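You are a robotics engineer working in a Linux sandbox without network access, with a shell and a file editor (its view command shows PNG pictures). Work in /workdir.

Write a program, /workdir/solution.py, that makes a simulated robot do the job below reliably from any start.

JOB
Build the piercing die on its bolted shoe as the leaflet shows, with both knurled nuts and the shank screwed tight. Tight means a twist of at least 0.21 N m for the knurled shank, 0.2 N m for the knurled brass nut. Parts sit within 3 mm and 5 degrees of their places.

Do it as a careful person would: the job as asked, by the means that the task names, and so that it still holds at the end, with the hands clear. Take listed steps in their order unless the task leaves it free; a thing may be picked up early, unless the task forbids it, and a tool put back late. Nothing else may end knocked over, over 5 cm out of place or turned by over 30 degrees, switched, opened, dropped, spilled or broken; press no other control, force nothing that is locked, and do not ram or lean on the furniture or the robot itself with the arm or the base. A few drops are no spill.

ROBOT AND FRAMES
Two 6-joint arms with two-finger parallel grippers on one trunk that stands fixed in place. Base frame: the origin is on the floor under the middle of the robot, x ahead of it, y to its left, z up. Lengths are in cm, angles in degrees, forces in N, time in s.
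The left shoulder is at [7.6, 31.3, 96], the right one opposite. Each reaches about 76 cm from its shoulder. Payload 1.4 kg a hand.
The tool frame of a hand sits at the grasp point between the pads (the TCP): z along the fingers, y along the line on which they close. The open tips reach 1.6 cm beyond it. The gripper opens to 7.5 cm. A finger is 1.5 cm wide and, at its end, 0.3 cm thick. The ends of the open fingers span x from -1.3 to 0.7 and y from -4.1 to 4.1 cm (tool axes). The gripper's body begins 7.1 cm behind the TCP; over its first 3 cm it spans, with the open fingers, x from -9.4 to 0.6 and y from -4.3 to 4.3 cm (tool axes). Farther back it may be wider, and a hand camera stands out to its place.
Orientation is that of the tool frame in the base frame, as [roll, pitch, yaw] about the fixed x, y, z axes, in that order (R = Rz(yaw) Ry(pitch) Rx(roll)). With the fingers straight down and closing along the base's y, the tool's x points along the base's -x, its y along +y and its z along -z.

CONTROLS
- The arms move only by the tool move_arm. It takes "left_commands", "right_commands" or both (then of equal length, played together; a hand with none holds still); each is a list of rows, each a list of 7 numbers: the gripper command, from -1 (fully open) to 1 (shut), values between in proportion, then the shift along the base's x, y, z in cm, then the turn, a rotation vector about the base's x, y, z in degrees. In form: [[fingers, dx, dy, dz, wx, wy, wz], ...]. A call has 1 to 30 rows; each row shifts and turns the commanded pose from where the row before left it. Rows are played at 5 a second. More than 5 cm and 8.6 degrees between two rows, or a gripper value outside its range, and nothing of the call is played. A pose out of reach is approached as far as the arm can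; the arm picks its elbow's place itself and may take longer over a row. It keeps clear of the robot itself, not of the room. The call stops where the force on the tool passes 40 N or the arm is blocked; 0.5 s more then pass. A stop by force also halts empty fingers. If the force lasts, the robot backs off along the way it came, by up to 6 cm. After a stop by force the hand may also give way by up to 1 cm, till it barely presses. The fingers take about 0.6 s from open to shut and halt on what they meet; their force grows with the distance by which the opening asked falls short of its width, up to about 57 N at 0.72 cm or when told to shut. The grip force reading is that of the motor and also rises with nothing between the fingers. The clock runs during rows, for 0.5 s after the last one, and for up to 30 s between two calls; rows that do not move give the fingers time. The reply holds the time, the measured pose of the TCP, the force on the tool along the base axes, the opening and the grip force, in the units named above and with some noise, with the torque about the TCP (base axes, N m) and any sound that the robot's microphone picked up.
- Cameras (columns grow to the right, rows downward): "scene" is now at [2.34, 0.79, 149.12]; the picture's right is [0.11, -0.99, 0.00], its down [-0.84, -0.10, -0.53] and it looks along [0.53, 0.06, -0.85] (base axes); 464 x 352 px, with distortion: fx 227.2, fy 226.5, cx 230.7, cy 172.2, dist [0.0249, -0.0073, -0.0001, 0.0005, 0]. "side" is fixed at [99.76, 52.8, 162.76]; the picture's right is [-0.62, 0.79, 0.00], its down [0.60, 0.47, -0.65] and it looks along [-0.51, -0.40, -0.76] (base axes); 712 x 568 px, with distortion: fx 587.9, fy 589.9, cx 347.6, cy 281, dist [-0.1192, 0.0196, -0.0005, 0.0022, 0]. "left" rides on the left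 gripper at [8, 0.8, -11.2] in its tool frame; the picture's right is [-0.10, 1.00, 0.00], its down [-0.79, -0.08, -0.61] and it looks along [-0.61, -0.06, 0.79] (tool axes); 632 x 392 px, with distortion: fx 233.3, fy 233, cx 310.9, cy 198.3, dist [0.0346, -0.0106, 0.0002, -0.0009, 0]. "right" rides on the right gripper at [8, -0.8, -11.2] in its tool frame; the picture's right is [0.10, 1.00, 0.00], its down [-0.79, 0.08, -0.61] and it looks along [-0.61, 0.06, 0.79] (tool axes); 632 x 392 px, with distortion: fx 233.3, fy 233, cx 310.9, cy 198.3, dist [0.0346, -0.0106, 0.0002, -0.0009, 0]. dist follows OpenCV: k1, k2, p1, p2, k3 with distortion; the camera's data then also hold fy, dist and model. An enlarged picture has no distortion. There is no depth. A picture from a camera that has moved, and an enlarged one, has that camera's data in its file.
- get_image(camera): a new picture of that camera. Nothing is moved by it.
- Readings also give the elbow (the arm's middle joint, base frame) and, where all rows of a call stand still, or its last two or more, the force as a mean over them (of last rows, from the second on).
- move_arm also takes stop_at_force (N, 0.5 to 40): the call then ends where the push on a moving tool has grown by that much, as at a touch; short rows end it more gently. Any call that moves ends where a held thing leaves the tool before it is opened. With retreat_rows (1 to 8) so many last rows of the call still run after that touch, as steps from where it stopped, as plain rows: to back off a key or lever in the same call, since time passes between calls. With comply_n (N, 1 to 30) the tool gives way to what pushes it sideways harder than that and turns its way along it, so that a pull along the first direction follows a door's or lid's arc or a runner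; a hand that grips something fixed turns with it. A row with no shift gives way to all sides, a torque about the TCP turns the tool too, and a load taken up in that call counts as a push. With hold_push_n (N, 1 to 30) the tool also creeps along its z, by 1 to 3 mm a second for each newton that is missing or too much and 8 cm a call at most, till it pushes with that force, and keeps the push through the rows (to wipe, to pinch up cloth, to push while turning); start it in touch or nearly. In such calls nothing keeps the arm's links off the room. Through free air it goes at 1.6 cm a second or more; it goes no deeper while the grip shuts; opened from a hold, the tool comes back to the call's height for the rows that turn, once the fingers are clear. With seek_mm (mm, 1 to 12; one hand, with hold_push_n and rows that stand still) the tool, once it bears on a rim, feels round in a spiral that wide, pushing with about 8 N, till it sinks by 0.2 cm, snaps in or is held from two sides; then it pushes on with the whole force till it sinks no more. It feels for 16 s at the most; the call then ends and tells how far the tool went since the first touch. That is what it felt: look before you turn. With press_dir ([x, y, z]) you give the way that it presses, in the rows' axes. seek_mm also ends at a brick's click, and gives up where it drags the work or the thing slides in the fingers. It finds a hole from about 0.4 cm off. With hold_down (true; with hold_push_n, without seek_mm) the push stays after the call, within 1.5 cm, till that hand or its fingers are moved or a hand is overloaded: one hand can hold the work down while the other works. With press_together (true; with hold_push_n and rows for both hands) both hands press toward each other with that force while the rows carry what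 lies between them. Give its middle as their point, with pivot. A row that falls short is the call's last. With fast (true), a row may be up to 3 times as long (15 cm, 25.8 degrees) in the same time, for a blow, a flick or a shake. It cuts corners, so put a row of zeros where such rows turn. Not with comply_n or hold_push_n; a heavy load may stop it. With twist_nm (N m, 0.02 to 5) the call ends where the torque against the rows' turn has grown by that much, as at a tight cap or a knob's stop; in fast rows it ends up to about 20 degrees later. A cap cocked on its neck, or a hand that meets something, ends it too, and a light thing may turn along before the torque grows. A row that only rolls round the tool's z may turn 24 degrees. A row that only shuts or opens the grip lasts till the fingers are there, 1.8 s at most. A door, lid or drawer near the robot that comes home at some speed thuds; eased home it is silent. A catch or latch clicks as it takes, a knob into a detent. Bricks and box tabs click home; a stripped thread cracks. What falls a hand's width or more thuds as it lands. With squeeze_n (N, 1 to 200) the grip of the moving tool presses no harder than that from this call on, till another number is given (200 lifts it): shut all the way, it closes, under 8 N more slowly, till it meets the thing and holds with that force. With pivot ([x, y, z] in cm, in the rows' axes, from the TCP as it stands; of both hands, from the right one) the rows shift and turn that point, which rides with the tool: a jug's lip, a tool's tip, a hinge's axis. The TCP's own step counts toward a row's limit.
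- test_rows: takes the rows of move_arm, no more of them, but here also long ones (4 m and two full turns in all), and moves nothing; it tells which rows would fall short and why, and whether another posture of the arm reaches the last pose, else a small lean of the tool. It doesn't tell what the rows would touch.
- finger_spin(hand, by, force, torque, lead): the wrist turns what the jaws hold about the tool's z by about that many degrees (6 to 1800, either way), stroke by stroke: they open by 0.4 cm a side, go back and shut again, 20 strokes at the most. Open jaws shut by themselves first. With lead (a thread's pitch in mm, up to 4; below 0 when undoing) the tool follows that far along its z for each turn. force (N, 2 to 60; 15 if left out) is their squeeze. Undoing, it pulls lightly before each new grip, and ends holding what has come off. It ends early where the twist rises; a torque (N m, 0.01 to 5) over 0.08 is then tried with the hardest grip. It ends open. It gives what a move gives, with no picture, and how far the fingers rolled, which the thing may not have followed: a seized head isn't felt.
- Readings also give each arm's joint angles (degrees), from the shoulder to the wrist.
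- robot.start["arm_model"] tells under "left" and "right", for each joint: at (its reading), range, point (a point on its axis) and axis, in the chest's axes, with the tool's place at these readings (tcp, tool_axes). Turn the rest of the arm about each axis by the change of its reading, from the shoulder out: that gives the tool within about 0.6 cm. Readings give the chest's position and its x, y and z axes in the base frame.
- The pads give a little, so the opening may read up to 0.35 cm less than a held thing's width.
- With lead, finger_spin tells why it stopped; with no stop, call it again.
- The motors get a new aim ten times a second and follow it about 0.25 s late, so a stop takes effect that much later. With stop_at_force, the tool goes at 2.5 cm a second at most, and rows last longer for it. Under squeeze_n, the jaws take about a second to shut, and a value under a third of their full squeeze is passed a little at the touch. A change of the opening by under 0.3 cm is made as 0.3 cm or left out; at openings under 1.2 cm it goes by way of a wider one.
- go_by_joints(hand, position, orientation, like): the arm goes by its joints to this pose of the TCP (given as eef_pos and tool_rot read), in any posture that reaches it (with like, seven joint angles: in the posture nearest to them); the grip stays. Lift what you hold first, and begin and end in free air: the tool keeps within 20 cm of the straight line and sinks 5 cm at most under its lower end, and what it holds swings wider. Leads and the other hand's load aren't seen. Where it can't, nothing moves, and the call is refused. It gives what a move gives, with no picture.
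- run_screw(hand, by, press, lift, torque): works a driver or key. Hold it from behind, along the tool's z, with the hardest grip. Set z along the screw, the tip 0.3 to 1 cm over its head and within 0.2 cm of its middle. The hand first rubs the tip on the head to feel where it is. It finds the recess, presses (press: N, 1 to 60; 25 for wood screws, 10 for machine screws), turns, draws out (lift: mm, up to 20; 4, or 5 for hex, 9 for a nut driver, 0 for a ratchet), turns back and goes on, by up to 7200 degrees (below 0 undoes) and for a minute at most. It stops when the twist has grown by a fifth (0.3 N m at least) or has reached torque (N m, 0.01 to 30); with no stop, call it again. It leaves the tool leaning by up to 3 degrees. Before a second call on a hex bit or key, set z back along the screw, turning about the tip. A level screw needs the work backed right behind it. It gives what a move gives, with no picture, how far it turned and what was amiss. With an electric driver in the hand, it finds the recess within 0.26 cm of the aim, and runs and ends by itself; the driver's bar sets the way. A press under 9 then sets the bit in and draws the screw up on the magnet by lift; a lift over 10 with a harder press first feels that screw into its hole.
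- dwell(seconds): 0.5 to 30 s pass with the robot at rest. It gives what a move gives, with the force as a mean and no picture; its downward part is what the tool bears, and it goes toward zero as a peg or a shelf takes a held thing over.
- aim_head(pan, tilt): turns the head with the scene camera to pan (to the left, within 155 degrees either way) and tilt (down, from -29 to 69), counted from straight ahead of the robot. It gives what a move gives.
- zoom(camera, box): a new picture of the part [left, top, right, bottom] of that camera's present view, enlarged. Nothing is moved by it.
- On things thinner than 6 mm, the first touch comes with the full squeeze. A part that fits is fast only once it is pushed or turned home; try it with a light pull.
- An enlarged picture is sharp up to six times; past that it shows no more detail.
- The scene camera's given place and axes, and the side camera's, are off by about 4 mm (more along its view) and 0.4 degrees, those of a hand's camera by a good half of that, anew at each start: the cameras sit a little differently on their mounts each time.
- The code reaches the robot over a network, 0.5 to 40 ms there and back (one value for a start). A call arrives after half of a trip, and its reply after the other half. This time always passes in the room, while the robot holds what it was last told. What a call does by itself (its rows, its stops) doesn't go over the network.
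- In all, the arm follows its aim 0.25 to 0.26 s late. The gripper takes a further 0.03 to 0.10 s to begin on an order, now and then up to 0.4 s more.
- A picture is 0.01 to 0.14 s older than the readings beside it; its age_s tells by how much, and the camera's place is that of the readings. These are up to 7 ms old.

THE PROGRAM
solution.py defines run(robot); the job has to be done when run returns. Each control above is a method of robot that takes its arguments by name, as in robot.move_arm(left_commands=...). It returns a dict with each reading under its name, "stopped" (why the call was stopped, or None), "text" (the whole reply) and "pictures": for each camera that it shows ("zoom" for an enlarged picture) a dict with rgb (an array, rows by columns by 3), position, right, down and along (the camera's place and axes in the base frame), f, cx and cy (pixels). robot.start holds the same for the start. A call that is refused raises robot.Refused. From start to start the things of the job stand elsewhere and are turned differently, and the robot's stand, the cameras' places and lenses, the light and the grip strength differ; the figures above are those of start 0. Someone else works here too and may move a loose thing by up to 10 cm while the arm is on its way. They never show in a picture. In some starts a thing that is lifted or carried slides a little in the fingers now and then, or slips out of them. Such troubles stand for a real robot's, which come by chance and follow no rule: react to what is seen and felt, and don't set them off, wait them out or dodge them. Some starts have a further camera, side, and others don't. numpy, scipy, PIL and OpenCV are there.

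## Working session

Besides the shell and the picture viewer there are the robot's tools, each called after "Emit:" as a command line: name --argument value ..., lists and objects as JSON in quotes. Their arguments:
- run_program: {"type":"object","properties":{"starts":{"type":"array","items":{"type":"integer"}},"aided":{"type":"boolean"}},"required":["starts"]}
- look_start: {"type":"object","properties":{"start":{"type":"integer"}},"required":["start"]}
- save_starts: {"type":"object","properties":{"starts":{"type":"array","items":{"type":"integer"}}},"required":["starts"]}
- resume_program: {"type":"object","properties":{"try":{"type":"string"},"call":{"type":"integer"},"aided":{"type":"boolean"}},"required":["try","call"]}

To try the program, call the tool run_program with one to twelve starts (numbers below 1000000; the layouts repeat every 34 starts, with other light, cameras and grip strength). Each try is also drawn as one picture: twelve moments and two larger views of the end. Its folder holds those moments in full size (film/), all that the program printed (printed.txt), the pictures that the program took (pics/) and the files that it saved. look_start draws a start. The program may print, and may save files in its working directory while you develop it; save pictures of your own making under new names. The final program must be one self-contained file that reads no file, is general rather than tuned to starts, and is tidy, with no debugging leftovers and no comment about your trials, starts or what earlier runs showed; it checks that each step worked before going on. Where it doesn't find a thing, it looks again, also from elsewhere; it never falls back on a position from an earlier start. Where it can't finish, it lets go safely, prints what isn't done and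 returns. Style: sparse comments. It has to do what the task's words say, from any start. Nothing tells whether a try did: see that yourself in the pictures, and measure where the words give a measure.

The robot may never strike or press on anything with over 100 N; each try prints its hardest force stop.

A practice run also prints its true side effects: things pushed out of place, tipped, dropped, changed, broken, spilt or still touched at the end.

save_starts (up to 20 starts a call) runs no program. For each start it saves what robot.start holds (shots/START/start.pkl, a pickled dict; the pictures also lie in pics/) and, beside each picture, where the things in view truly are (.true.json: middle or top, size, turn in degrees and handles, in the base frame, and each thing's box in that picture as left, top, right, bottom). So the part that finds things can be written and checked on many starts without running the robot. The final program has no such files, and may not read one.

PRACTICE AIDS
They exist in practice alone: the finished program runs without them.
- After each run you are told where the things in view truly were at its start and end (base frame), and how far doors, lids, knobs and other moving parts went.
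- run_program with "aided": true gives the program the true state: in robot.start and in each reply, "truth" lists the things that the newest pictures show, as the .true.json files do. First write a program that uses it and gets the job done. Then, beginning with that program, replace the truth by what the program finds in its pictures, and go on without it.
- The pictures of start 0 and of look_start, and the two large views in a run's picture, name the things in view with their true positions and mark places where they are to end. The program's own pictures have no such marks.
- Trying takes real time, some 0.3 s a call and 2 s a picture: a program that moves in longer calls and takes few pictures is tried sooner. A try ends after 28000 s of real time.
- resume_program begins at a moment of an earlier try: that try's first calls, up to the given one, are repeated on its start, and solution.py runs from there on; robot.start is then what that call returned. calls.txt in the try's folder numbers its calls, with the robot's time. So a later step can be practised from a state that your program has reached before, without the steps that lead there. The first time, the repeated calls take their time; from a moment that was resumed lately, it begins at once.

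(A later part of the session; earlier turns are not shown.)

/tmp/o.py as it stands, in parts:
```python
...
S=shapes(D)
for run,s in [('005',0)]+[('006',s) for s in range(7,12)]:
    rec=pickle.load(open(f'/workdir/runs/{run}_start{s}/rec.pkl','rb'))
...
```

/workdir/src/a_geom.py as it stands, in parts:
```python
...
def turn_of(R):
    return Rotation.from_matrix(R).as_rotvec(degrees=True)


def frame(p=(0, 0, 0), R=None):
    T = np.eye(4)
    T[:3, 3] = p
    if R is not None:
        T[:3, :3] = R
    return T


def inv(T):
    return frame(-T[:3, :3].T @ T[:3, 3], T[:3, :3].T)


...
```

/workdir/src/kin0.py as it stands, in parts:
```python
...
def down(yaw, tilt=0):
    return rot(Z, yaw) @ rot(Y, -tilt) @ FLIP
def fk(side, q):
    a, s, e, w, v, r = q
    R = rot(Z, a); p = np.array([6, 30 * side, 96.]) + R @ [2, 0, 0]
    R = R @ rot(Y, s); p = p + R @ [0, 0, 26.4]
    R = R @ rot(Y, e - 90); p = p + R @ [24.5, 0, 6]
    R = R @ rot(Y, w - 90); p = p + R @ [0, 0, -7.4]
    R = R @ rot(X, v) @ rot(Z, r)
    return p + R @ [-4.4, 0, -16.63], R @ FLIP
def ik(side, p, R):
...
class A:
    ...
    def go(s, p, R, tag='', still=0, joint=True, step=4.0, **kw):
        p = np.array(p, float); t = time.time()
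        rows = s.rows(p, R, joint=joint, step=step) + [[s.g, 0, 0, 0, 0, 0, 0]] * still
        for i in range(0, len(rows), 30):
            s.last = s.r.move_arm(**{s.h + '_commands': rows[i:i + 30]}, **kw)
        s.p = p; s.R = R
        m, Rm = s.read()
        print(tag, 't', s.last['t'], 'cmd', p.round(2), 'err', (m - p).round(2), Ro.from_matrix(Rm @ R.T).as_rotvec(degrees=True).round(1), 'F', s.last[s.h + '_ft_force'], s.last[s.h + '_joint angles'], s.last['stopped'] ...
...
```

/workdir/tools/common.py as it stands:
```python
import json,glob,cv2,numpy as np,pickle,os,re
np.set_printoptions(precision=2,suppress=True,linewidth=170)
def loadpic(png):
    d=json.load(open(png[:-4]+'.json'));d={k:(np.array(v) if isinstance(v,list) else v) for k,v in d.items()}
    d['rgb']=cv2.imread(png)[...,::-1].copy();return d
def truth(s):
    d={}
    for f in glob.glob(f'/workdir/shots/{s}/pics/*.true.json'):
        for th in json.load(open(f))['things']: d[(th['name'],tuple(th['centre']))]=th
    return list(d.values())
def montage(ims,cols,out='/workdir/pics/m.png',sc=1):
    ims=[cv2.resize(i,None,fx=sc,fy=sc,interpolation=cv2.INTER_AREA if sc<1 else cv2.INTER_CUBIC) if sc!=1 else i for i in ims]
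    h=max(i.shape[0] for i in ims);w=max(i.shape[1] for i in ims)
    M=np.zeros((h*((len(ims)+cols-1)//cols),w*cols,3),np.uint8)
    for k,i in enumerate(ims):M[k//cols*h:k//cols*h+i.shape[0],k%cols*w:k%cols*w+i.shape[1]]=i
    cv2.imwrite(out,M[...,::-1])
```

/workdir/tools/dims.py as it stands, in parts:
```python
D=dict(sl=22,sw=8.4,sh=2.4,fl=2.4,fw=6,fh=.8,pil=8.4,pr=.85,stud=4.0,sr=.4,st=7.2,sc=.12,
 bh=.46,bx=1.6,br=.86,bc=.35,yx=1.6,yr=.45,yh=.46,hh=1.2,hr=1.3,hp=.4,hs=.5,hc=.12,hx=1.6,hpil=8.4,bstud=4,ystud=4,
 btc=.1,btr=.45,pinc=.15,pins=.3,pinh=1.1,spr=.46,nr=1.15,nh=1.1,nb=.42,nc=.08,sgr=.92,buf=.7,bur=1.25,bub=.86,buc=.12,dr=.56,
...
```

```bash
cd /workdir && sed -i 's/pil=8.4,/pil=8.5,/; s/hpil=8.4/hpil=8.5/' tools/dims.py && sed -i "s/for s in range(7,12)\]/for s in (7,8,10,11)]/" /tmp/o.py && time python /tmp/o.py; cat src/exp3.py
```

```text
pin pinc=0.156(0.002) pins=0.306(0.004) pinh=1.178(0.009)
stripper ystud=4.000(0.006) yh=0.442(0.004) yx=1.601(0.006) yr=0.481(0.004)
spacer spr=0.447(0.003)
button btc=0.105(0.002) btr=0.436(0.002)
block bstud=4.005(0.006) bh=0.435(0.004) bx=1.599(0.004) br=0.821(0.003) bc=0.325(0.006)
bush buf=0.697(0.004) bur=1.218(0.002) bub=0.828(0.003) buc=0.146(0.002)
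spring sgr=0.913(0.003)
nut nh=1.132(0.008) nb=0.412(0.002) nc=0.081(0.003)
holder hh=1.361(0.012) hpil=8.540(0.012) hr=1.250(0.007) hx=1.609(0.013) hp=0.425(0.010) hs=0.527(0.007)
disc dr=0.528(0.008)
0 (49.5, 10) [49.31  8.94 74.  ] 89.83040558439481 (0.9025766003791699, 501)
7 [44.5, 6.5] [44.91  5.84 74.  ] 89.55732660482008 (0.9149551566761113, 391)
8 [44.5, 4.5] [44.56  4.12 74.  ] 89.86226665603978 (0.8683250335758198, 389)
10 [45.5, 14.5] [45.12 13.88 74.  ] 89.49935382817984 (0.868351845280319, 344)
11 [44.0, 29.0] [44.39 24.91 74.  ] 90.43104729185409 (0.8839468853479523, 339)
65
shoe sl=21.982(0.007) sw=8.367(0.004) sh=2.374(0.005) fl=2.585(0.003) fw=5.932(0.006) fh=0.860(0.006) pr=0.806(0.002) stud=4.003(0.002) sr=0.387(0.001) st=7.368(0.007) sc=0.109(0.003)
sys.stdout=open('log.txt','w',buffering=1)
def run(robot):
    L,R=A(robot,'left'),A(robot,'right')
    both(L,R,fk(1,[70,0,100,80,0,0]),fk(-1,[-70,0,100,80,0,0]))
    r=robot.aim_head(pan=0,tilt=57)
    c=robot.get_image(camera='scene')['pictures']['scene']
    gx,gy=np.meshgrid(np.linspace(20,76,15),np.linspace(-72,76,38))
    uv=project(c,np.c_[gx.ravel(),gy.ravel(),np.full(gx.size,75.)])
    z=1100/c['f']; w,h=464/z,352/z
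    y=uv[:,1].min()-4;n=0
    while y<uv[:,1].max():
        sel=uv[(uv[:,1]>y-4)&(uv[:,1]<y+h+4)]
        x0,x1=max(0,sel[:,0].min()),min(464,sel[:,0].max())
        k=int(np.ceil((x1-x0-4)/(w-4)))
        for x in np.linspace(x0,x1-w,k):
            robot.zoom(camera='scene',box=[float(x),float(y),float(x+w),float(y+h)]);n+=1
        y+=h-4
    mode=int(os.getcwd().split('start')[-1]);REC=[]
    def keep(A,tag,pic):
        REC.append(dict(tag=tag,hand=A.h,read=A.read(),width=A.last[A.h+'_gripper_width'],cmd=(A.p,A.R),pic=pic));pickle.dump(REC,open('rec.pkl','wb'))
    if mode==6:
        along=c['along']
        def headshot(tag,size=11,dz=-3):
            P=L.p+L.R@[-2,0,dz];u,v=project(c,P)[0];w=size*c['f']/((P-c['position'])@along)
            keep(L,tag,robot.zoom(camera='scene',box=[float(x) for x in(u-w*.66,v-w/2,u+w*.66,v+w/2)])['pictures']['zoom'])
        p=np.array([44,14,104.]);v=(p-c['position'])/np.linalg.norm(p-c['position'])
        zt=np.array([.6,-.8,0]);zt-=v*(v@zt);zt/=np.linalg.norm(zt)
        for tag,yt in (('side',v),('front',np.cross(zt,v)),('side2',-v),('back',-np.cross(zt,v))):
            Rt=np.c_[np.cross(yt,zt),yt,zt];q=ik(1,p,Rt);print(tag,q)
            if q is None or abs(q[5])>117 or abs(q[3])>87 or abs(q[4])>87: continue
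            L.g=-1;L.go(p,Rt,tag,still=3);headshot(tag,8,-1.5);headshot(tag,30,-9)
            L.g=1;L.go(p,Rt,tag,still=4);headshot(tag,8,-1.5)
        return
    if mode>11: return
    # shoe by colour, then views of it from both hands
    gx,gy=np.meshgrid(np.arange(38,58,.5),np.arange(-30,30,.5),indexing='ij')
    uv=project(c,np.c_[gx.ravel(),gy.ravel(),np.full(gx.size,76.)]).reshape(gx.shape+(2,)).astype(np.float32)
    o=cv2.remap(c['rgb'],uv,None,cv2.INTER_LINEAR).astype(np.float32)
    m=((o[...,2]>o[...,0])&(o[...,1]>o[...,0])&(o[...,2]<1.3*o[...,1])&(o[...,1]>50)).astype(np.float32)
    i=np.unravel_index(cv2.blur(m,(46,17)).argmax(),m.shape);S=np.array([gx[i],gy[i],76.5]);print('shoe',S)
    rng=np.random.default_rng(mode)
    for Ar in (L,R):
        s=Ar.side;az=np.degrees(np.arctan2(S[1]-30*s,S[0]-6));n=0
        Ar.go(*fk(s,[az,5,100,70,0,0]))
        for k in range(200):
            yaw=az+(-90+22*n)+rng.uniform(-10,10);tilt=rng.choice([0,0,10,20,30]);d=rng.uniform(20,30)
            Rt=down(yaw,tilt);p=S+[0,rng.uniform(-6,6),0]-Rt@(np.array([8,.8*s,-11.2])+d*np.array([-.61,-.06*s,.79]))
            p[2]=max(p[2],89 if s>0 else 85)+tilt*.1
            q=ik(s,p,Rt)
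            if q is None or q[2]<30 or abs(q[5])>115 or q[3]>86: continue
            Ar.go(p,Rt,'shoe')
            keep(Ar,'shoe',robot.zoom(camera=Ar.h,box=[79,10,553,304])['pictures']['zoom']);n+=1
            if n==9:break
        Ar.go(*fk(s,[az,5,100,70,0,0]));Ar.go(*fk(s,[70*s,0,100,80,0,0]))
real	0m33.347s
user	0m33.213s
sys	0m0.695s
```

View /workdir/start0/pics/000_side.png

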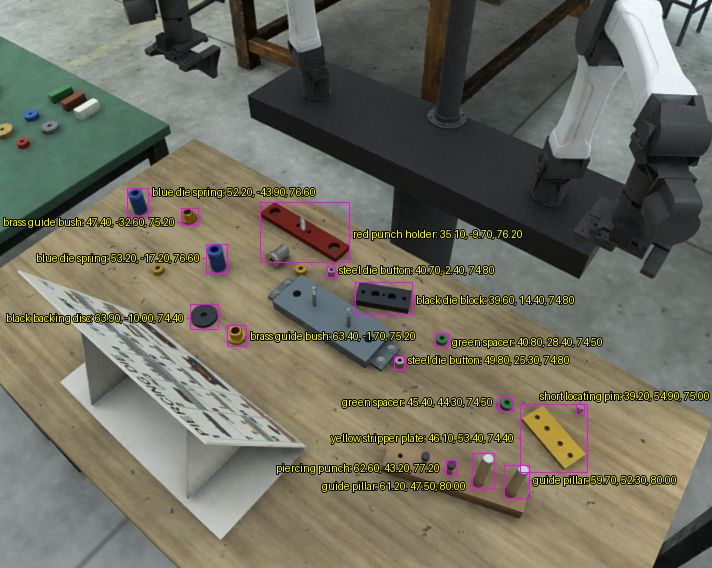

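View /workdir/pics/m.png

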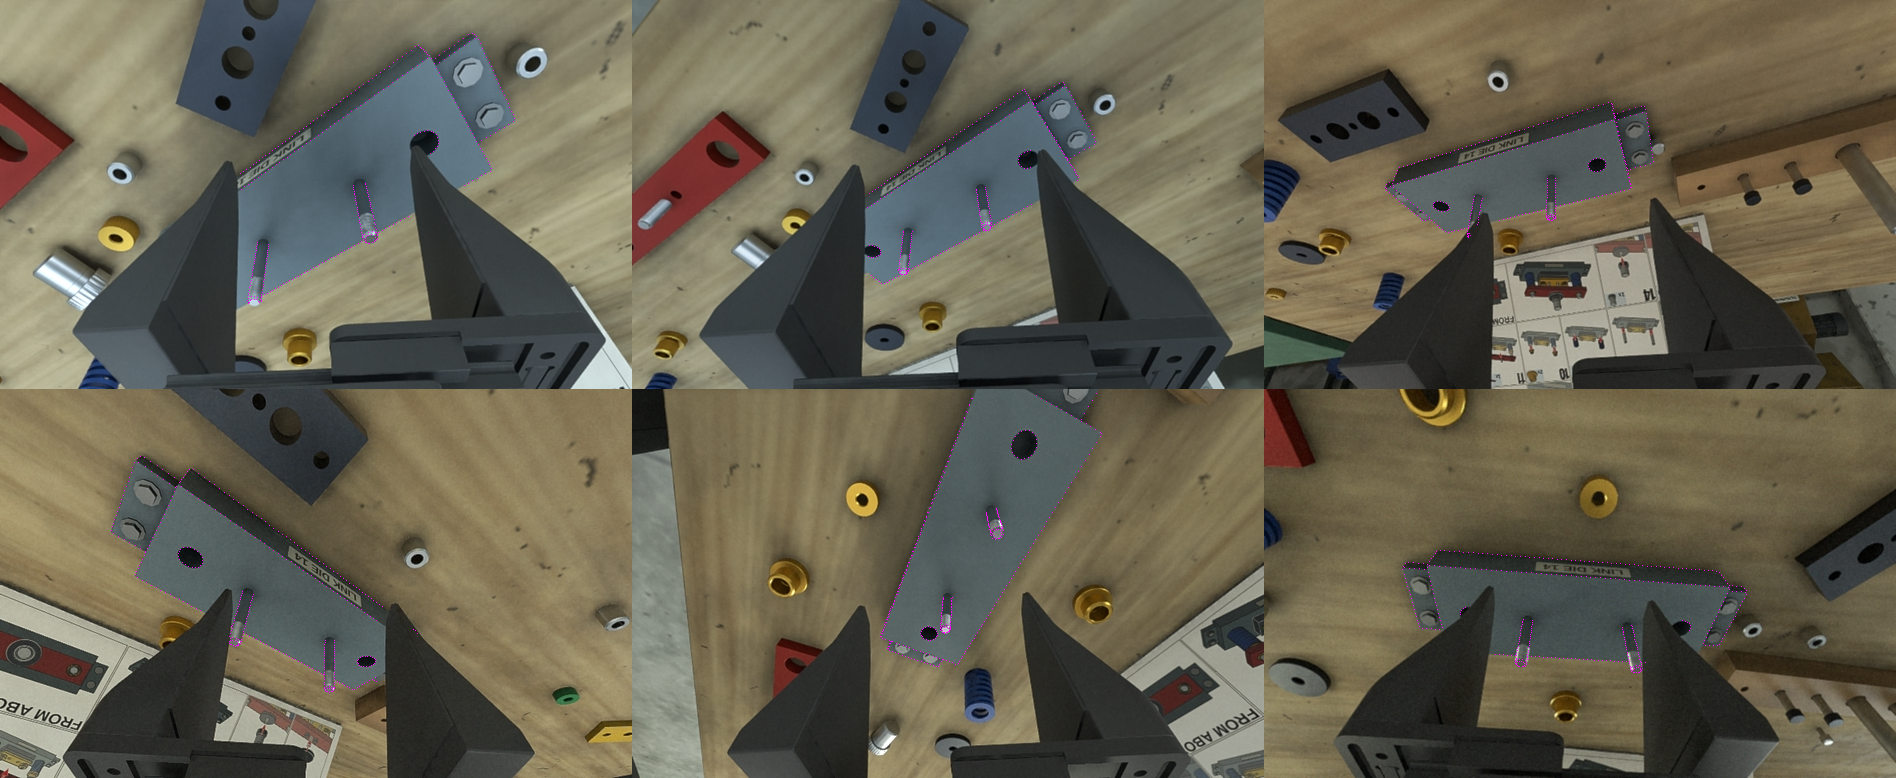

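```bash
cd /workdir && cat > /tmp/e.py <<'E'
import sys;sys.path.insert(0,'/workdir/tools')
from common import *
exec(open('/workdir/src/a_geom.py').read());exec(open('/workdir/src/c_fit.py').read())
import importlib.util
sp=importlib.util.spec_from_file_location('k','/workdir/src/kin0.py');k=importlib.util.module_from_spec(sp);sp.loader.exec_module(k)
from scipy.optimize import least_squares
C=pickle.load(open('/tmp/cal.pkl','rb'))
from collections import defaultdict
G=defaultdict(list)
for s,h,read,cmd,home,bp,vp in C:
    side=1 if h=='left' else -1
    T=frame(*read);cam=inv(T)@vp;true=home@inv(bp)@vp@inv(cam)
    q=k.ik(side,*read);qt=k.ik(side,true[:3,3],true[:3,:3]);qc=k.ik(side,*cmd)
    G[s,h].append((q,true,T,qc))
    print(s,h[0],q.round(0),'dq',(qt-q).round(1) if qt is not None else None,'dp',(true[:3,3]-T[:3,3]).round(2),'w',turn_of(true[:3,:3]@T[:3,:3].T).round(1),'cmd-read',(qc-q).round(1))
E
python /tmp/e.py
```

```text
0 l [-23.  49.  70.  62.   0.  -7.] dq [-1.7  1.  -1.3  1.9  1.4  0. ] dp [-0.64 -0.65 -0.09] w [ 2.   0.9 -1.7] cmd-read [-0.2  0.7 -0.5 -0.2 -0.4  0.3]
0 l [-24.  49.  69.  62.   0.  24.] dq [-1.8  1.3 -1.7  2.1  1.4  0. ] dp [-0.68 -0.67 -0.21] w [ 2.   1.  -1.7] cmd-read [-0.2  0.2  0.6 -0.6 -0.3  0.4]
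0 l [-23.  50.  67.  62.   0. -37.] dq [-1.9  1.3 -1.8  2.1  1.5  0.2] dp [-0.54 -0.91 -0.07] w [ 1.9  0.8 -1.7] cmd-read [ 0.2  0.4  0.3  0.  -0.2 -0.3]
0 l [-23.  52.  64.  64.   0. -67.] dq [-2.   1.4 -1.8  2.2  1.8  0.3] dp [-0.59 -0.91 -0.1 ] w [ 2.3  0.9 -1.7] cmd-read [ 0.2  0.4  0.3 -0.  -0.1 -0.4]
0 l [-23.  53.  61.  65.   0. -97.] dq [-1.7  1.9 -2.9  2.6  1.6 -0. ] dp [-0.34 -0.87 -0.16] w [ 2.1  0.8 -1.7] cmd-read [ 0.1  0.3  0.6 -0.4 -0.1 -0.3]
0 l [-16.  48.  76.  53. -14. -74.] dq [-2.1  1.2 -1.2  1.6  1.9  0.1] dp [-0.61 -0.93 -0.39] w [ 2.3  1.  -1.9] cmd-read [ 0.1 -1.2  0.3 -0.5 -0.3  0.7]
0 l [-22.  35.  99.  32.  -3.  -8.] dq [-1.8  1.4 -1.5  2.1  1.3  0. ] dp [-0.64 -0.71 -0.37] w [ 2.   1.3 -1.5] cmd-read [-0.3 -1.1  0.6 -0.6  0.7  0.6]
0 l [-21.  27. 121.   3.  -4.  -8.] dq [-2.4  1.4 -1.3  2.   2.1  0.3] dp [-0.69 -0.84 -0.6 ] w [ 2.4  1.3 -1.2] cmd-read [ 0.1 -1.2  0.9 -0.9 -0.2  0.1]
0 l [-22.  34.  81.  65.  -1.  -8.] dq [-1.9  0.7 -0.6  1.1  1.4  0.4] dp [-0.55 -0.74 -0.1 ] w [ 1.7  0.6 -1.6] cmd-read [-0.2  0.9 -0.8  0.6  0.6 -0.1]
0 l [-24.  49.  70.  62.  -0.  54.] dq [-1.9  1.4 -1.9  2.1  1.4  0.2] dp [-0.71 -0.81 -0.26] w [ 1.9  0.9 -1.7] cmd-read [-0.2  0.8 -0.6 -0.4  0.2  0.5]
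0 l [-25.  50.  68.  62.  -0.  85.] dq [-2.   1.6 -2.3  2.1  1.5  0.4] dp [-0.66 -0.97 -0.37] w [ 2.   0.6 -1.6] cmd-read [-0.2  0.6 -0.4  0.3  0.2  0.5]
7 l [-31.  47.  58.  75.  -0. -84.] dq [ 0.8 -0.6  1.6 -0.6 -0.3 -1.9] dp [ 0.03  0.6  -0.24] w [-0.1  0.5 -1.2] cmd-read [ 0.3  0.6  0.   0.   0.1 -0.5]
7 l [-21.  40.  67.  72. -19. -83.] dq [ 0.9 -0.1  0.5  0.4 -0.1 -2.2] dp [ 0.03  0.74 -0.19] w [-0.   0.2 -1.2] cmd-read [ 0.3 -1.   0.7 -0.6 -0.5  0.1]
7 l [-14.  26.  91.  60.  -9. -63.] dq [ 1.2  0.6 -0.3  0.5 -0.7 -2.6] dp [ 0.18  0.67 -0.25] w [-0.4  0.5 -1.3] cmd-read [ 0.4 -0.9  0.5 -0.4  0.3  0.4]
7 l [-28.  23.  96.  53.  -5. -25.] dq [ 1.8 -0.4  1.2 -0.4 -0.7 -2.8] dp [ 0.22  1.17 -0.29] w [-0.2  0.3 -1.1] cmd-read [ 0.  -1.1  0.2 -0.3  0.5  0.4]
7 l [-35.  17. 102.  32.  -3.  -5.] dq [ 1.8 -0.6  1.4 -0.1 -1.2 -2.8] dp [ 0.18  1.32 -0.31] w [ 0.5  0.2 -1.2] cmd-read [-0.3 -1.3  0.6 -0.3  0.7  0.5]
7 l [-30.   8. 112.  40.   6.  17.] dq [ 2.1 -0.8  1.4 -0.7 -1.2 -3.5] dp [ 0.12  1.27 -0.22] w [ 0.2  0.2 -1.5] cmd-read [ 0.2 -1.2  0.7  0.5  0.6  0.3]
7 l [-41.  32.  80.  61.   8.  54.] dq [ 1.7 -1.8  3.3 -1.5 -0.3 -2.8] dp [ 0.08  1.58 -0.25] w [ 0.3  0.2 -1.1] cmd-read [-0.1  0.5  0.1  0.2  0.5  0.2]
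7 l [-34.  31.  84.  61.   8.  56.] dq [ 1.7 -1.3  2.7 -1.2 -0.3 -3. ] dp [-0.07  1.49 -0.28] w [ 0.3  0.5 -1.3] cmd-read [ 0.2 -1.1  0.3 -0.2  0.3  0.3]
7 l [-36.  32.  77.  68.  19.  84.] dq [ 1.7 -1.9  3.4 -1.8 -0.1 -2.9] dp [-0.08  1.53 -0.17] w [ 0.4  0.5 -1. ] cmd-read [-0.1  0.7 -0.2  0.3  0.5  0.6]
7 r [ 53.  51.  54.  75. -19. -92.] dq [ 2.4  0.7 -1.  -1.1 -2.8 -4.3] dp [-0.24  1.69 -0.  ] w [ 0.8 -4.  -1.6] cmd-read [ 0.1  0.5 -0.3  0.2 -0.7 -0.5]
7 r [ 42.  55.  53.  73.  -1. -69.] dq [ 2.6 -1.   1.8 -3.2 -3.2 -4.1] dp [-0.27  1.55 -0.25] w [-0.6 -4.  -1.6] cmd-read [-0.1  0.9 -0.8 -0.5  0.7  0.2]
7 r [ 52.  43.  70.  62.  -7. -48.] dq [ 2.4  0.2 -0.2 -2.2 -2.9 -4.2] dp [-0.24  1.7  -0.12] w [ 0.8 -3.6 -2.1] cmd-read [ 0.4 -0.9  0.   0.1 -0.5  0.1]
7 r [ 46.  62.  36.  81.  -1. -25.] dq [ 2.5 -0.9  1.1 -3.5 -3.1 -4. ] dp [-0.19  1.91  0.02] w [ 0.6 -4.4 -1.7] cmd-read [-0.3  2.  -2.2  1.3  0.7  0.4]
7 r [43. 47. 69. 57. -1. -8.] dq [ 2.6 -0.7  1.4 -3.2 -3.  -4. ] dp [-0.46  1.61 -0.12] w [ 0.2 -3.5 -1.8] cmd-read [-0.4 -1.3 -0.9  0.1 -0.4  0.2]
7 r [36. 31. 89. 52.  3. 20.] dq [ 2.8 -1.1  1.6 -3.5 -3.1 -4.2] dp [-0.25  1.48  0.06] w [-0.1 -3.7 -1.9] cmd-read [-0.2 -0.9 -0.   0.1  0.5  0. ]
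7 r [28. 38. 77. 52. 26. 62.] dq [ 2.5 -1.8  2.8 -4.6 -3.1 -4. ] dp [-0.3   1.27  0.12] w [-0.8 -2.6 -1.8] cmd-read [-0.2  0.8 -0.7 -0.2  0.6  0.4]
7 r [31. 58. 44. 77. 11. 84.] dq [ 2.  -2.   3.7 -4.6 -2.2 -3.8] dp [-0.17  1.23  0.1 ] w [-0.4 -3.  -1.9] cmd-read [ 0.3  1.  -1.   0.4 -0.6  0.3]
7 r [37. 63. 33. 81. 10. 83.] dq [ 2.  -2.3  4.5 -5.1 -2.3 -3.6] dp [-0.21  1.29  0.07] w [-0.2 -3.1 -1.7] cmd-read [ 0.3  0.4  0.1  0.2 -0.2 -0.5]
8 l [-28.  42.  66.  70.  -1. -99.] dq [-0.1  2.2 -3.5  3.6 -1.3  0.7] dp [-0.41 -0.31 -0.21] w [-0.1  2.6  0.6] cmd-read [ 0.1  0.8 -0.8  0.7  0.5 -0.4]
8 l [-17.  33.  77.  64. -29. -76.] dq [-0.3  1.6 -1.9  2.6 -1.2  0.7] dp [-0.59 -0.45 -0.24] w [-0.4  2.9  0.2] cmd-read [ 0.2 -1.1  0.7 -0.8 -0.7  0.7]
8 l [-33.  46.  60.  73.  -1. -49.] dq [ 0.3  2.6 -4.2  4.  -1.6  0.5] dp [-0.35 -0.11 -0.15] w [-0.   3.   0.8] cmd-read [-0.2  1.5 -1.7  1.3  0.6  0.5]
8 l [-36.  50.  52.  77.  -1. -27.] dq [ 0.3  3.2 -5.2  4.6 -1.6  0.6] dp [-0.34 -0.11 -0.09] w [0.2 3.  0.9] cmd-read [-0.3  0.7 -0.1  0.1  0.8  0.4]
8 l [-33.   7. 113.  30.   1.   3.] dq [-0.7  1.3 -0.8  1.8 -1.2  0.7] dp [-0.8  -0.48 -0.57] w [ 0.1  2.7 -0.7] cmd-read [ 0.3 -0.8  0.6 -0.7  0.5  0.4]
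8 l [-31.  17. 102.  50.   3.  18.] dq [-0.6  0.9 -0.8  1.7 -1.5  0.9] dp [-0.76 -0.54 -0.16] w [-0.4  2.3 -0. ] cmd-read [ 0.5  0.5 -0.8  0.9  0.5  0.6]
8 l [-51.  24.  89.  48.  23.  48.] dq [-0.1  1.6 -1.4  2.1 -1.3  0.4] dp [-0.53 -0.09 -0.64] w [ 0.8  2.4 -0.1] cmd-read [-0.1  0.1  0.3 -1.1  0.6  0.2]
8 l [-37.  43.  66.  71.   1.  60.] dq [-0.6  1.8 -2.7  2.5 -0.9  1. ] dp [-0.48 -0.56 -0.1 ] w [0.3 1.9 0.5] cmd-read [ 0.3  0.8 -0.5  0.4 -0.5  0.7]
8 l [-41.  49.  54.  76.   0.  95.] dq [-0.1  3.4 -5.5  4.2 -0.8  1. ] dp [-0.09 -0.36 -0.24] w [0.7 2.1 0.8] cmd-read [-0.5  1.3 -1.4  1.  -0.4  0.7]
8 r [  44.   55.   49.   77.   -9. -100.] dq [ 0.8 -5.3  8.9 -5.4 -1.  -2.3] dp [-0.75 -0.18  0.31] w [ 0.8 -2.1 -1.4] cmd-read [ 0.2 -0.   1.1 -0.1 -0.4 -0.3]
8 r [ 56.  42.  72.  58. -28. -71.] dq [ 1.6 -3.1  5.  -2.3 -1.1 -3.3] dp [-1.23 -0.09  0.17] w [ 1.2 -1.6 -1.4] cmd-read [ 0.2 -1.2  0.7 -0.7 -0.4  0.3]
8 r [ 42.  57.  49.  73.  -0. -42.] dq [ 0.9 -6.2 10.4 -6.2 -1.2 -2.3] dp [-1.03 -0.24  0.28] w [ 0.5 -2.2 -1.5] cmd-read [-0.2  1.2 -1.5  1.4  0.4  0.3]
8 r [ 43.  57.  49.  73.  -0. -30.] dq [ 0.6 -6.3 10.8 -6.4 -1.  -2.2] dp [-0.93 -0.46  0.23] w [ 0.7 -2.  -1.7] cmd-read [ 0.3 -0.2  0.8  0.1  0.3  0.4]
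8 r [43. 48. 64. 59.  0.  1.] dq [ 0.7 -5.4  8.9 -5.3 -0.8 -1.8] dp [-1.23 -0.53  0.24] w [ 0.8 -1.7 -1.2] cmd-read [-0.2 -1.6  1.1 -0.8  0.1  0.4]
8 r [33. 26. 99. 38.  7. 20.] dq [ 0.3 -4.5  5.6 -2.9 -0.9 -1.5] dp [-1.19 -0.66  0.49] w [ 0.6 -1.6 -1.3] cmd-read [ 0.  -1.7  1.7 -1.   0.3  0.1]
8 r [34. 39. 76. 50. 13. 43.] dq [-0.4 -4.8  6.9 -3.6 -0.5 -1.1] dp [-0.94 -1.08  0.5 ] w [ 0.5 -1.2 -1.5] cmd-read [ 0.5  0.4 -0.2  0.3  0.5  0.2]
8 r [25. 48. 60. 69. 20. 82.] dq [-0.7 -5.2  8.2 -4.5 -0.5 -0.7] dp [-0.81 -1.11  0.42] w [ 0.2 -1.3 -1.4] cmd-read [ 0.   0.6 -0.7  0.4  0.3  0.2]
8 r [30. 61. 35. 83. 20. 90.] dq [-0.6 -8.2 14.2 -7.9 -0.6 -0.8] dp [-0.55 -1.13  0.58] w [ 0.3 -1.8 -1.4] cmd-read [ 0.3  0.3  0.4 -0.   0.3  0.1]
10 l [-20.  40.  70.  70.  -0. -82.] dq [-1.9 -0.1 -0.6 -1.3  0.9  0.8] dp [ 0.42 -1.44  0.4 ] w [ 0.1 -2.2 -1. ] cmd-read [ 0.3  0.5  0.1 -0.9  0.4 -0.5]
10 l [-18.  36.  78.  67.  -0. -72.] dq [-1.7  0.2 -1.  -0.8  0.5  0.6] dp [ 0.51 -1.32  0.28] w [-0.  -1.7 -1.1] cmd-read [ 0.4 -1.4  1.3 -1.2  0.2  0.5]
10 l [-10.  28.  92.  62.  -0. -52.] dq [-1.6 -0.5  0.1 -1.4  0.3  0.5] dp [ 0.48 -1.05  0.18] w [-0.1 -1.8 -1.1] cmd-read [ 0.4 -1.2  0.9 -1.1  0.1  0.4]
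10 l [-10.  19. 100.  54.  -6. -39.] dq [-1.5 -0.9  0.6 -1.7  0.7  0.4] dp [ 0.38 -0.8   0.26] w [ 0.3 -2.  -0.9] cmd-read [-0.1 -1.3  1.1 -0.9 -0.7  0.4]
10 l [-17.  32.  84.  64.  -1.  -0.] dq [-1.2 -1.2  1.2 -2.2  0.4  0.4] dp [ 0.23 -0.8   0.15] w [-0.3 -2.2 -0.9] cmd-read [-0.2  0.3 -0.2  0.4  0.6  0.2]
10 l [-35.  -8. 128.  33.  12.  23.] dq [-2.  -0.6  0.3 -1.   1.3  0.7] dp [-0.12 -0.82  0.31] w [-0.2 -1.7 -0.8] cmd-read [-0.5 -0.2  0.3 -0.2  1.1  0.4]
10 l [-40.  13. 105.  54.  18.  66.] dq [-2.3 -0.1  0.2 -1.1  1.4  1.5] dp [-0.27 -1.1   0.04] w [-0.1 -1.8 -0.7] cmd-read [-0.3  0.2 -0.2  0.4  0.6  0.6]
10 l [-21.  31.  84.  63.   1.  61.] dq [-2.  -1.4  1.6 -2.2  1.   1. ] dp [-0.22 -1.08  0.13] w [ 0.1 -2.2 -1. ] cmd-read [ 0.2  0.8 -0.7  0.7 -0.7 -0.5]
10 l [-36.  38.  68.  75.  19.  97.] dq [-1.9  0.1 -0.4 -0.9  0.6  1.2] dp [-0.22 -1.43  0.09] w [-0.4 -1.6 -0.8] cmd-read [-0.3  1.  -1.   1.1  0.9  0.8]
11 l [   7.   33.   77.   76.  -19. -107.] dq [-1.  -1.   2.1 -0.7  0.5 -0.9] dp [-0.51 -0.66 -0.28] w [ 0.4  0.2 -1.9] cmd-read [ 0.2  0.9 -0.9  0.9 -0.4 -0.4]
11 l [  7.  23.  94.  62. -11. -84.] dq [-1.  -0.2  0.9  0.4  0.6 -0.8] dp [-0.49 -0.5  -0.23] w [ 0.5  1.  -1.8] cmd-read [-0.3 -0.9  0.8 -0.9  0.6  0.8]
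11 l [ 14.  12. 107.  55. -18. -68.] dq [-1.3 -0.9  1.8 -0.4  0.8 -0.7] dp [-0.55 -0.6  -0.3 ] w [ 0.8  0.4 -1.8] cmd-read [ 0.2 -0.8  0.4 -0.6 -0.4  0.6]
11 l [ 10. -12. 131.  37. -17. -32.] dq [-1.  -0.4  1.2 -0.3  1.1 -0.8] dp [-0.41 -0.18 -0.46] w [ 1.3  0.4 -1.3] cmd-read [-0.3 -0.8  0.6 -0.6  0.5  0.7]
11 l [  1.  18. 104.  57.  -0. -13.] dq [-0.5 -0.3  1.2 -0.7  0.4 -1.5] dp [-0.3  -0.05 -0.31] w [ 0.4  0.2 -2. ] cmd-read [-0.1  0.8 -0.7  0.6  0.4  0.7]
11 l [  1.  -2. 123.  42.   7.  22.] dq [-0.5 -0.   0.6  0.5  1.  -1.6] dp [-0.6   0.14 -0.3 ] w [ 1.4  1.3 -1.7] cmd-read [-0.1 -0.8  0.4 -0.7  0.6  0.4]
11 l [ -6.  20. 101.  58.   1.  40.] dq [-0.4 -0.2  0.8 -0.   1.4 -1.6] dp [-0.51  0.31 -0.26] w [ 1.5  0.5 -2. ] cmd-read [-0.2  0.9 -1.3  1.2 -0.6  0.7]
11 l [ -3.  19. 101.  57.   9.  67.] dq [-0.6  0.3  0.2  1.2  1.  -1.7] dp [-0.77  0.04 -0.21] w [ 1.2  1.8 -2.3] cmd-read [ 0.3 -0.6 -0.7  0.1  0.6  0.3]
11 l [-10.  22.  98.  59.   1.  86.] dq [-0.4  0.2  0.2  1.   1.6 -1.6] dp [-0.67  0.34 -0.34] w [ 1.8  1.2 -2. ] cmd-read [-0.2  0.7 -0.8  0.8 -0.6  0.4]
```

```bash
cd /workdir && ls runs/003_start0 runs/001_start0; head -c 5000 runs/003_start0/printed.txt | cut -c1-200; cat > /tmp/st.py <<'E'
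import sys;sys.path.insert(0,'/workdir/tools')
from common import *
for s in range(20):
    out=[]
    for t in truth(s):
        c=np.array(t['centre']);d=min(np.hypot(c[0]-6,c[1]-30),np.hypot(c[0]-6,c[1]+30))
        if d>58 or d<24: out.append('%s(%.0f,%.0f)d%.0f'%(t['name'].split()[-1],c[0],c[1],d))
    print(s,' '.join(out))
E
python /tmp/st.py
```

```text
runs/001_start0:
calls.txt
film
film.png
pics
printed.txt
solution.py

runs/003_start0:
calls.txt
film
film.png
pics
printed.txt
solution.py
/workdir/runs/003_start0 3.13.15 (main, Aug  5 2026, 12:25:43) [GCC 15.3.0] 2
far t 4.0 cmd [40. 20. 92.] err [0.06 0.22 0.24] [ 0.  -0.9 -0.1] F [-6.9, 3.3, -2.0] [17.7, 27.8, 0.0, 82.8, 68.5, 90.3, -12.5] None [] real 7.51
t: 4.0
left_eef_pos: [40.06, 20.22, 92.24]
left_tool_rot: [179.5, 0.8, 149.9]
left_ft_force: [-6.9, 3.3, -2.0]
left_moment: [0.04, -0.1, -0.02]
left_gripper_width: 7.5
left_grasp_force: 0.0
left_joint angles: [17.7, 27.8, 0.0, 82.8, 68.5, 90.3, -12.5]
left_elbow: [19.6, 25.6, 119.4]
right_eef_pos: [27.73, -44.02, 98.46]
right_tool_rot: [-178.9, -0.6, 179.8]
right_ft_force: [-0.4, -0.6, 0.8]
right_moment: [0.04, 0.01, 0.05]
right_gripper_width: 7.5
right_grasp_force: 0.1
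right_joint angles: [-27.6, 5.4, 0.0, 98.1, 76.6, 91.2, -27.3]
right_elbow: [10.0, -32.11, 122.3]
left joints allow a turn about the tool's z of: [110.0, -130.0]
chest position: [-0.03, -0.01, 96.01]
chest axes: [[1.0, 0.0, 0.0], [0.0, 1.0, 0.0], [0.0, 0.0, 1.0]]
head pan, tilt: [6.5, 57.7]
zero t 4.7 cmd [40. 20. 92.] err [0.09 0.21 0.24] [ 0.  -0.9 -0.2] F [-4.7, 2.5, -1.1] [17.7, 27.8, 0.0, 82.8, 68.4, 90.3, -12.5] None [] real 1.50
zero t 6.5 cmd [40. 20. 92.] err [0.09 0.2  0.25] [-0.  -1.  -0.2] F [-5.5, 2.9, -1.2] [17.7, 27.8, 0.0, 82.8, 68.4, 90.3, -12.5] None [] real 3.39
ax0 t 7.2 cmd [40.1 20.  92. ] err [0.08 0.18 0.17] [ 0.  -0.9 -0.2] F [-9.4, 3.5, -2.7] [17.7, 28.1, 0.0, 82.6, 68.5, 90.3, -12.5] None [] real 2.18
ax0 t 7.9 cmd [40.2 20.  92. ] err [0.14 0.12 0.24] [-0.  -1.  -0.2] F [-0.6, 1.8, 0.0] [17.7, 28.3, 0.0, 82.0, 68.6, 90.3, -12.5] None [] real 1.53
ax0 t 8.7 cmd [40.3 20.  92. ] err [0.06 0.14 0.22] [ 0.  -0.9 -0.2] F [-6.1, 2.2, -1.4] [17.7, 28.5, 0.0, 81.8, 68.8, 90.3, -12.5] None [] real 1.54
ax0 t 9.4 cmd [40.4 20.  92. ] err [0.1  0.11 0.21] [ 0.  -0.9 -0.1] F [-5.3, 2.1, -1.5] [17.7, 28.8, 0.0, 81.4, 68.9, 90.3, -12.5] None [] real 1.53
ax0 t 10.1 cmd [40.5 20.  92. ] err [0.01 0.1  0.21] [ 0.  -0.9 -0.1] F [-5.4, 2.4, -0.8] [17.7, 28.8, 0.0, 81.4, 68.9, 90.3, -12.5] None [] real 1.66
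ax0 t 10.9 cmd [40.6 20.  92. ] err [-0.02  0.14  0.17] [ 0.  -0.9 -0.1] F [-4.9, 1.3, -0.7] [17.6, 29.0, 0.0, 81.2, 68.9, 90.3, -12.5] None [] real 1.51
ax0 t 11.6 cmd [40.7 20.  92. ] err [0.02 0.1  0.24] [ 0.  -0.9 -0.1] F [-5.3, 2.0, -1.4] [17.6, 29.3, 0.0, 80.6, 69.2, 90.3, -12.5] None [] real 1.54
ax0 t 12.3 cmd [40.8 20.  92. ] err [-0.03  0.09  0.19] [ 0.  -0.9 -0.1] F [-7.7, 2.4, -1.7] [17.5, 29.5, 0.0, 80.4, 69.2, 90.3, -12.5] None [] real 2.12
ax0 t 13.1 cmd [40.7 20.  92. ] err [0.08 0.08 0.2 ] [ 0.  -0.9 -0.1] F [-2.8, 0.9, 0.2] [17.6, 29.5, 0.0, 80.4, 69.2, 90.3, -12.5] None [] real 1.69
ax0 t 13.8 cmd [40.6 20.  92. ] err [0.17 0.06 0.2 ] [ 0.  -0.9 -0.1] F [-2.3, 1.3, -0.1] [17.6, 29.5, 0.0, 80.4, 69.2, 90.3, -12.5] None [] real 1.47
ax0 t 14.5 cmd [40.5 20.  92. ] err [0.28 0.03 0.2 ] [ 0.  -0.9 -0.1] F [0.5, 0.3, 0.5] [17.6, 29.5, 0.0, 80.4, 69.2, 90.3, -12.5] None [] real 1.44
ax0 t 15.3 cmd [40.4 20.  92. ] err [0.37 0.02 0.21] [ 0.  -0.9 -0.1] F [1.9, 0.3, 1.8] [17.7, 29.4, 0.0, 80.4, 69.2, 90.3, -12.5] None [] real 1.49
ax0 t 16.0 cmd [40.3 20.  92. ] err [0.21 0.08 0.01] [ 0.2 -0.5 -0.1] F [2.5, -0.8, 1.2] [17.7, 29.4, 0.0, 81.0, 69.2, 90.3, -12.5] None [] real 1.49
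ax0 t 16.7 cmd [40.2 20.  92. ] err [ 0.13  0.12 -0.12] [ 0.3 -0.2 -0.2] F [4.5, -0.6, 0.6] [17.7, 29.4, 0.0, 81.4, 69.2, 90.3, -12.5] None [] real 1.41
ax0 t 17.5 cmd [40.1 20.  92. ] err [ 0.15  0.13 -0.2 ] [ 0.4  0.  -0.1] F [8.0, -2.6, 1.2] [17.7, 29.4, 0.0, 81.6, 69.1, 90.3, -12.4] None [] real 1.75
ax0 t 18.2 cmd [40. 20. 92.] err [ 0.21  0.16 -0.22] [ 0.3  0.2 -0.1] F [5.9, -0.9, 1.0] [17.7, 29.4, 0.0, 81.7, 69.2, 90.3, -12.4] None [] real 1.42
ax1 t 18.9 cmd [40.  20.1 92. ] err [ 0.2   0.07 -0.22] [ 0.3  0.2 -0.1] F [7.0, -0.7, 2.5] [17.7, 29.4, 0.0, 81.7, 69.2, 90.3, -12.4] None [] real 1.41
ax1 t 19.7 cmd [40.  20.2 92. ] err [ 0.01  0.03 -0.35] [ 0.4  0.6 -0.1] F [6.1, -2.0, 0.8] [17.7, 29.4, 0.0, 82.1, 69.2, 90.3, -12.4] None [] real 1.45
ax1 t 20.4 cmd [40.  20.3 92. ] err [ 0.06  0.07 -0.36] [0.4 0.6 0.1] F [8.0, -2.9, 2.1] [17.5, 29.3, 0.0, 82.1, 69.2, 90.3, -12.5] None [] real 1.41
ax1 t 21.1 cmd [40.  20.4 92. ] err [ 0.05 -0.03 -0.37] [0.4 0.6 0.1] F [5.7, -2.6, 0.2] [17.5, 29.3, 0.0, 82.1, 69.2, 90.3, -12.5] None [] real 1.45
ax1 t 21.9 cmd [40.  20.5 92. ] err [-0.07 -0.06 -0.37] [0.5 0.6 0.1] F [3.0, -0.3, 1.7] [17.4, 29.2, 0.0, 82.5, 69.1, 90.3, -12.5] None [] real 1.23
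ax1 t 22.6 cmd [40.  20.6 92. ] err [-0.1  -0.15 -0.35] [0.5 0.6 0.1] F [4.8, -1.4, 0.4] [17.4, 29.1, 0.0, 82.5, 69.2, 90.3, -12.5] None [] real 1.88
ax1 t 23.4 cmd [40.  20.7 92. ] err [-0.09 -0.14 -0.34] [0.5 0.6 0.1] F [4.4, -2.2, 0.8] [17.3, 29.1, 0.0, 82.5, 69.2, 90.3, -12.6] None [] real 1.33
ax1 t 24.1 cmd [40.  20.8 92. ] err [-0.05 -0.11 -0.34] [0.5 0.6 0.2] F [5.4, -2.3, 0.6] [17.1, 29.1, 0.0, 82.5, 69.2, 90.3, -12.8] None [] real 1.21
ax1 t 24.8 cmd [40.  20.7 92. ] err [-0.1  -0.01 -0.34] [0.5 0.7 0.2] F [5.2, -2.7, 0.4] [17
0 disc(64,-10)d61 pillar(60,52)d58 bush(63,-2)d64 punch(63,43)d58
1 plate(64,13)d60 pin(61,-4)d61
2 disc(27,-41)d24
3 bush(65,-35)d59
4 spring(61,-9)d59 spacer(71,31)d65 spring(67,-38)d62
5 holder(27,-34)d21 button(66,7)d64 spacer(30,29)d24 button(63,-7)d62 spring(56,-63)d60
6 
7 button(29,25)d24
8 
9 pillar(65,32)d59 spacer(64,8)d62 punch(65,23)d59 pillar(65,27)d59
10 bush(64,2)d64 bush(63,9)d61
11 disc(65,-21)d59 spring(64,1)d65
12 spacer(26,21)d22 spring(59,-1)d60
13 spring(68,-55)d67
14 spring(65,8)d63 bush(64,-2)d64 bush(64,-11)d61
15 disc(67,-52)d65 button(24,22)d20
16 
17 holder(30,-29)d24 button(65,22)d60
18 holder(29,-24)d23 bush(68,-38)d63
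19 holder(70,-48)d67 button(68,29)d62 spring(60,-4)d60
```

```bash
cd /workdir && cat > src/exp4.py <<'E'
sys.stdout=open('log.txt','w',buffering=1)
def run(robot):
    mode=int(os.getcwd().split('start')[-1]);rng=np.random.default_rng(mode)
    L=A(robot,'left');REC=[]
    def play(qs,tag):
        rows=[]
        for q in qs:
            p,R=fk(1,q);rows.append([-1.,*[float(x) for x in p-L.p],*[float(x) for x in Ro.from_matrix(R@L.R.T).as_rotvec(degrees=True)]]);L.p,L.R=p,R
        L.last=robot.move_arm(left_commands=rows);p,R=L.read()
        REC.append(dict(tag=tag,cmd=np.array(qs),read=(p,R),q=ik(1,p,R),j=L.last['left_joint angles'],F=L.last['left_ft_force'],M=L.last['left_moment'],t=L.last['t']))
        return ik(1,p,R)
    for p,R in (([46,12,90],down(-20,20)),([44,14,90],down(-80,0))):
        L.go(p,R);q0=ik(1,np.array(p),R);b=np.array([.25,.8,.6,.4,.4,.4])
        if mode==0:
            q=q0.copy()
            for d in (1,-1,1,-1):
                for k in range(10):
                    q=q+d*b*.4;play([q],'ramp')
            for k in range(3): play([q],'wait')
        if mode==1:
            for k in range(40): play([q0+b*rng.uniform(-3,3,6)],'rand')
        if mode==2:
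            for amp,n in ((2,6),(1.5,8),(1.5,14)):
              for k in range(6):
                play([q0+b*rng.uniform(-3,3,6)],'rand')
                play([q0+b*amp*(1-.8*i/n)*(-1)**(i//2) for i in range(2*n)]+[q0],'dither%g_%d'%(amp,n))
        if mode==3:
            ex=b*np.array([1,-1,-1,1,1,1.])
            for amp,back in ((3,1),(3,3),(4,2)):
              for k in range(7):
                play([q0+b*rng.uniform(-2,2,6)],'rand')
                play([q0+ex*amp]*2+[q0+ex*amp*(1-(i+1)/back) for i in range(back)],'exc%g_%d'%(amp,back))
    pickle.dump(REC,open('rec.pkl','wb'))
E
cat src/kin0.py src/exp4.py > solution.py
```

```text
(no output)
```

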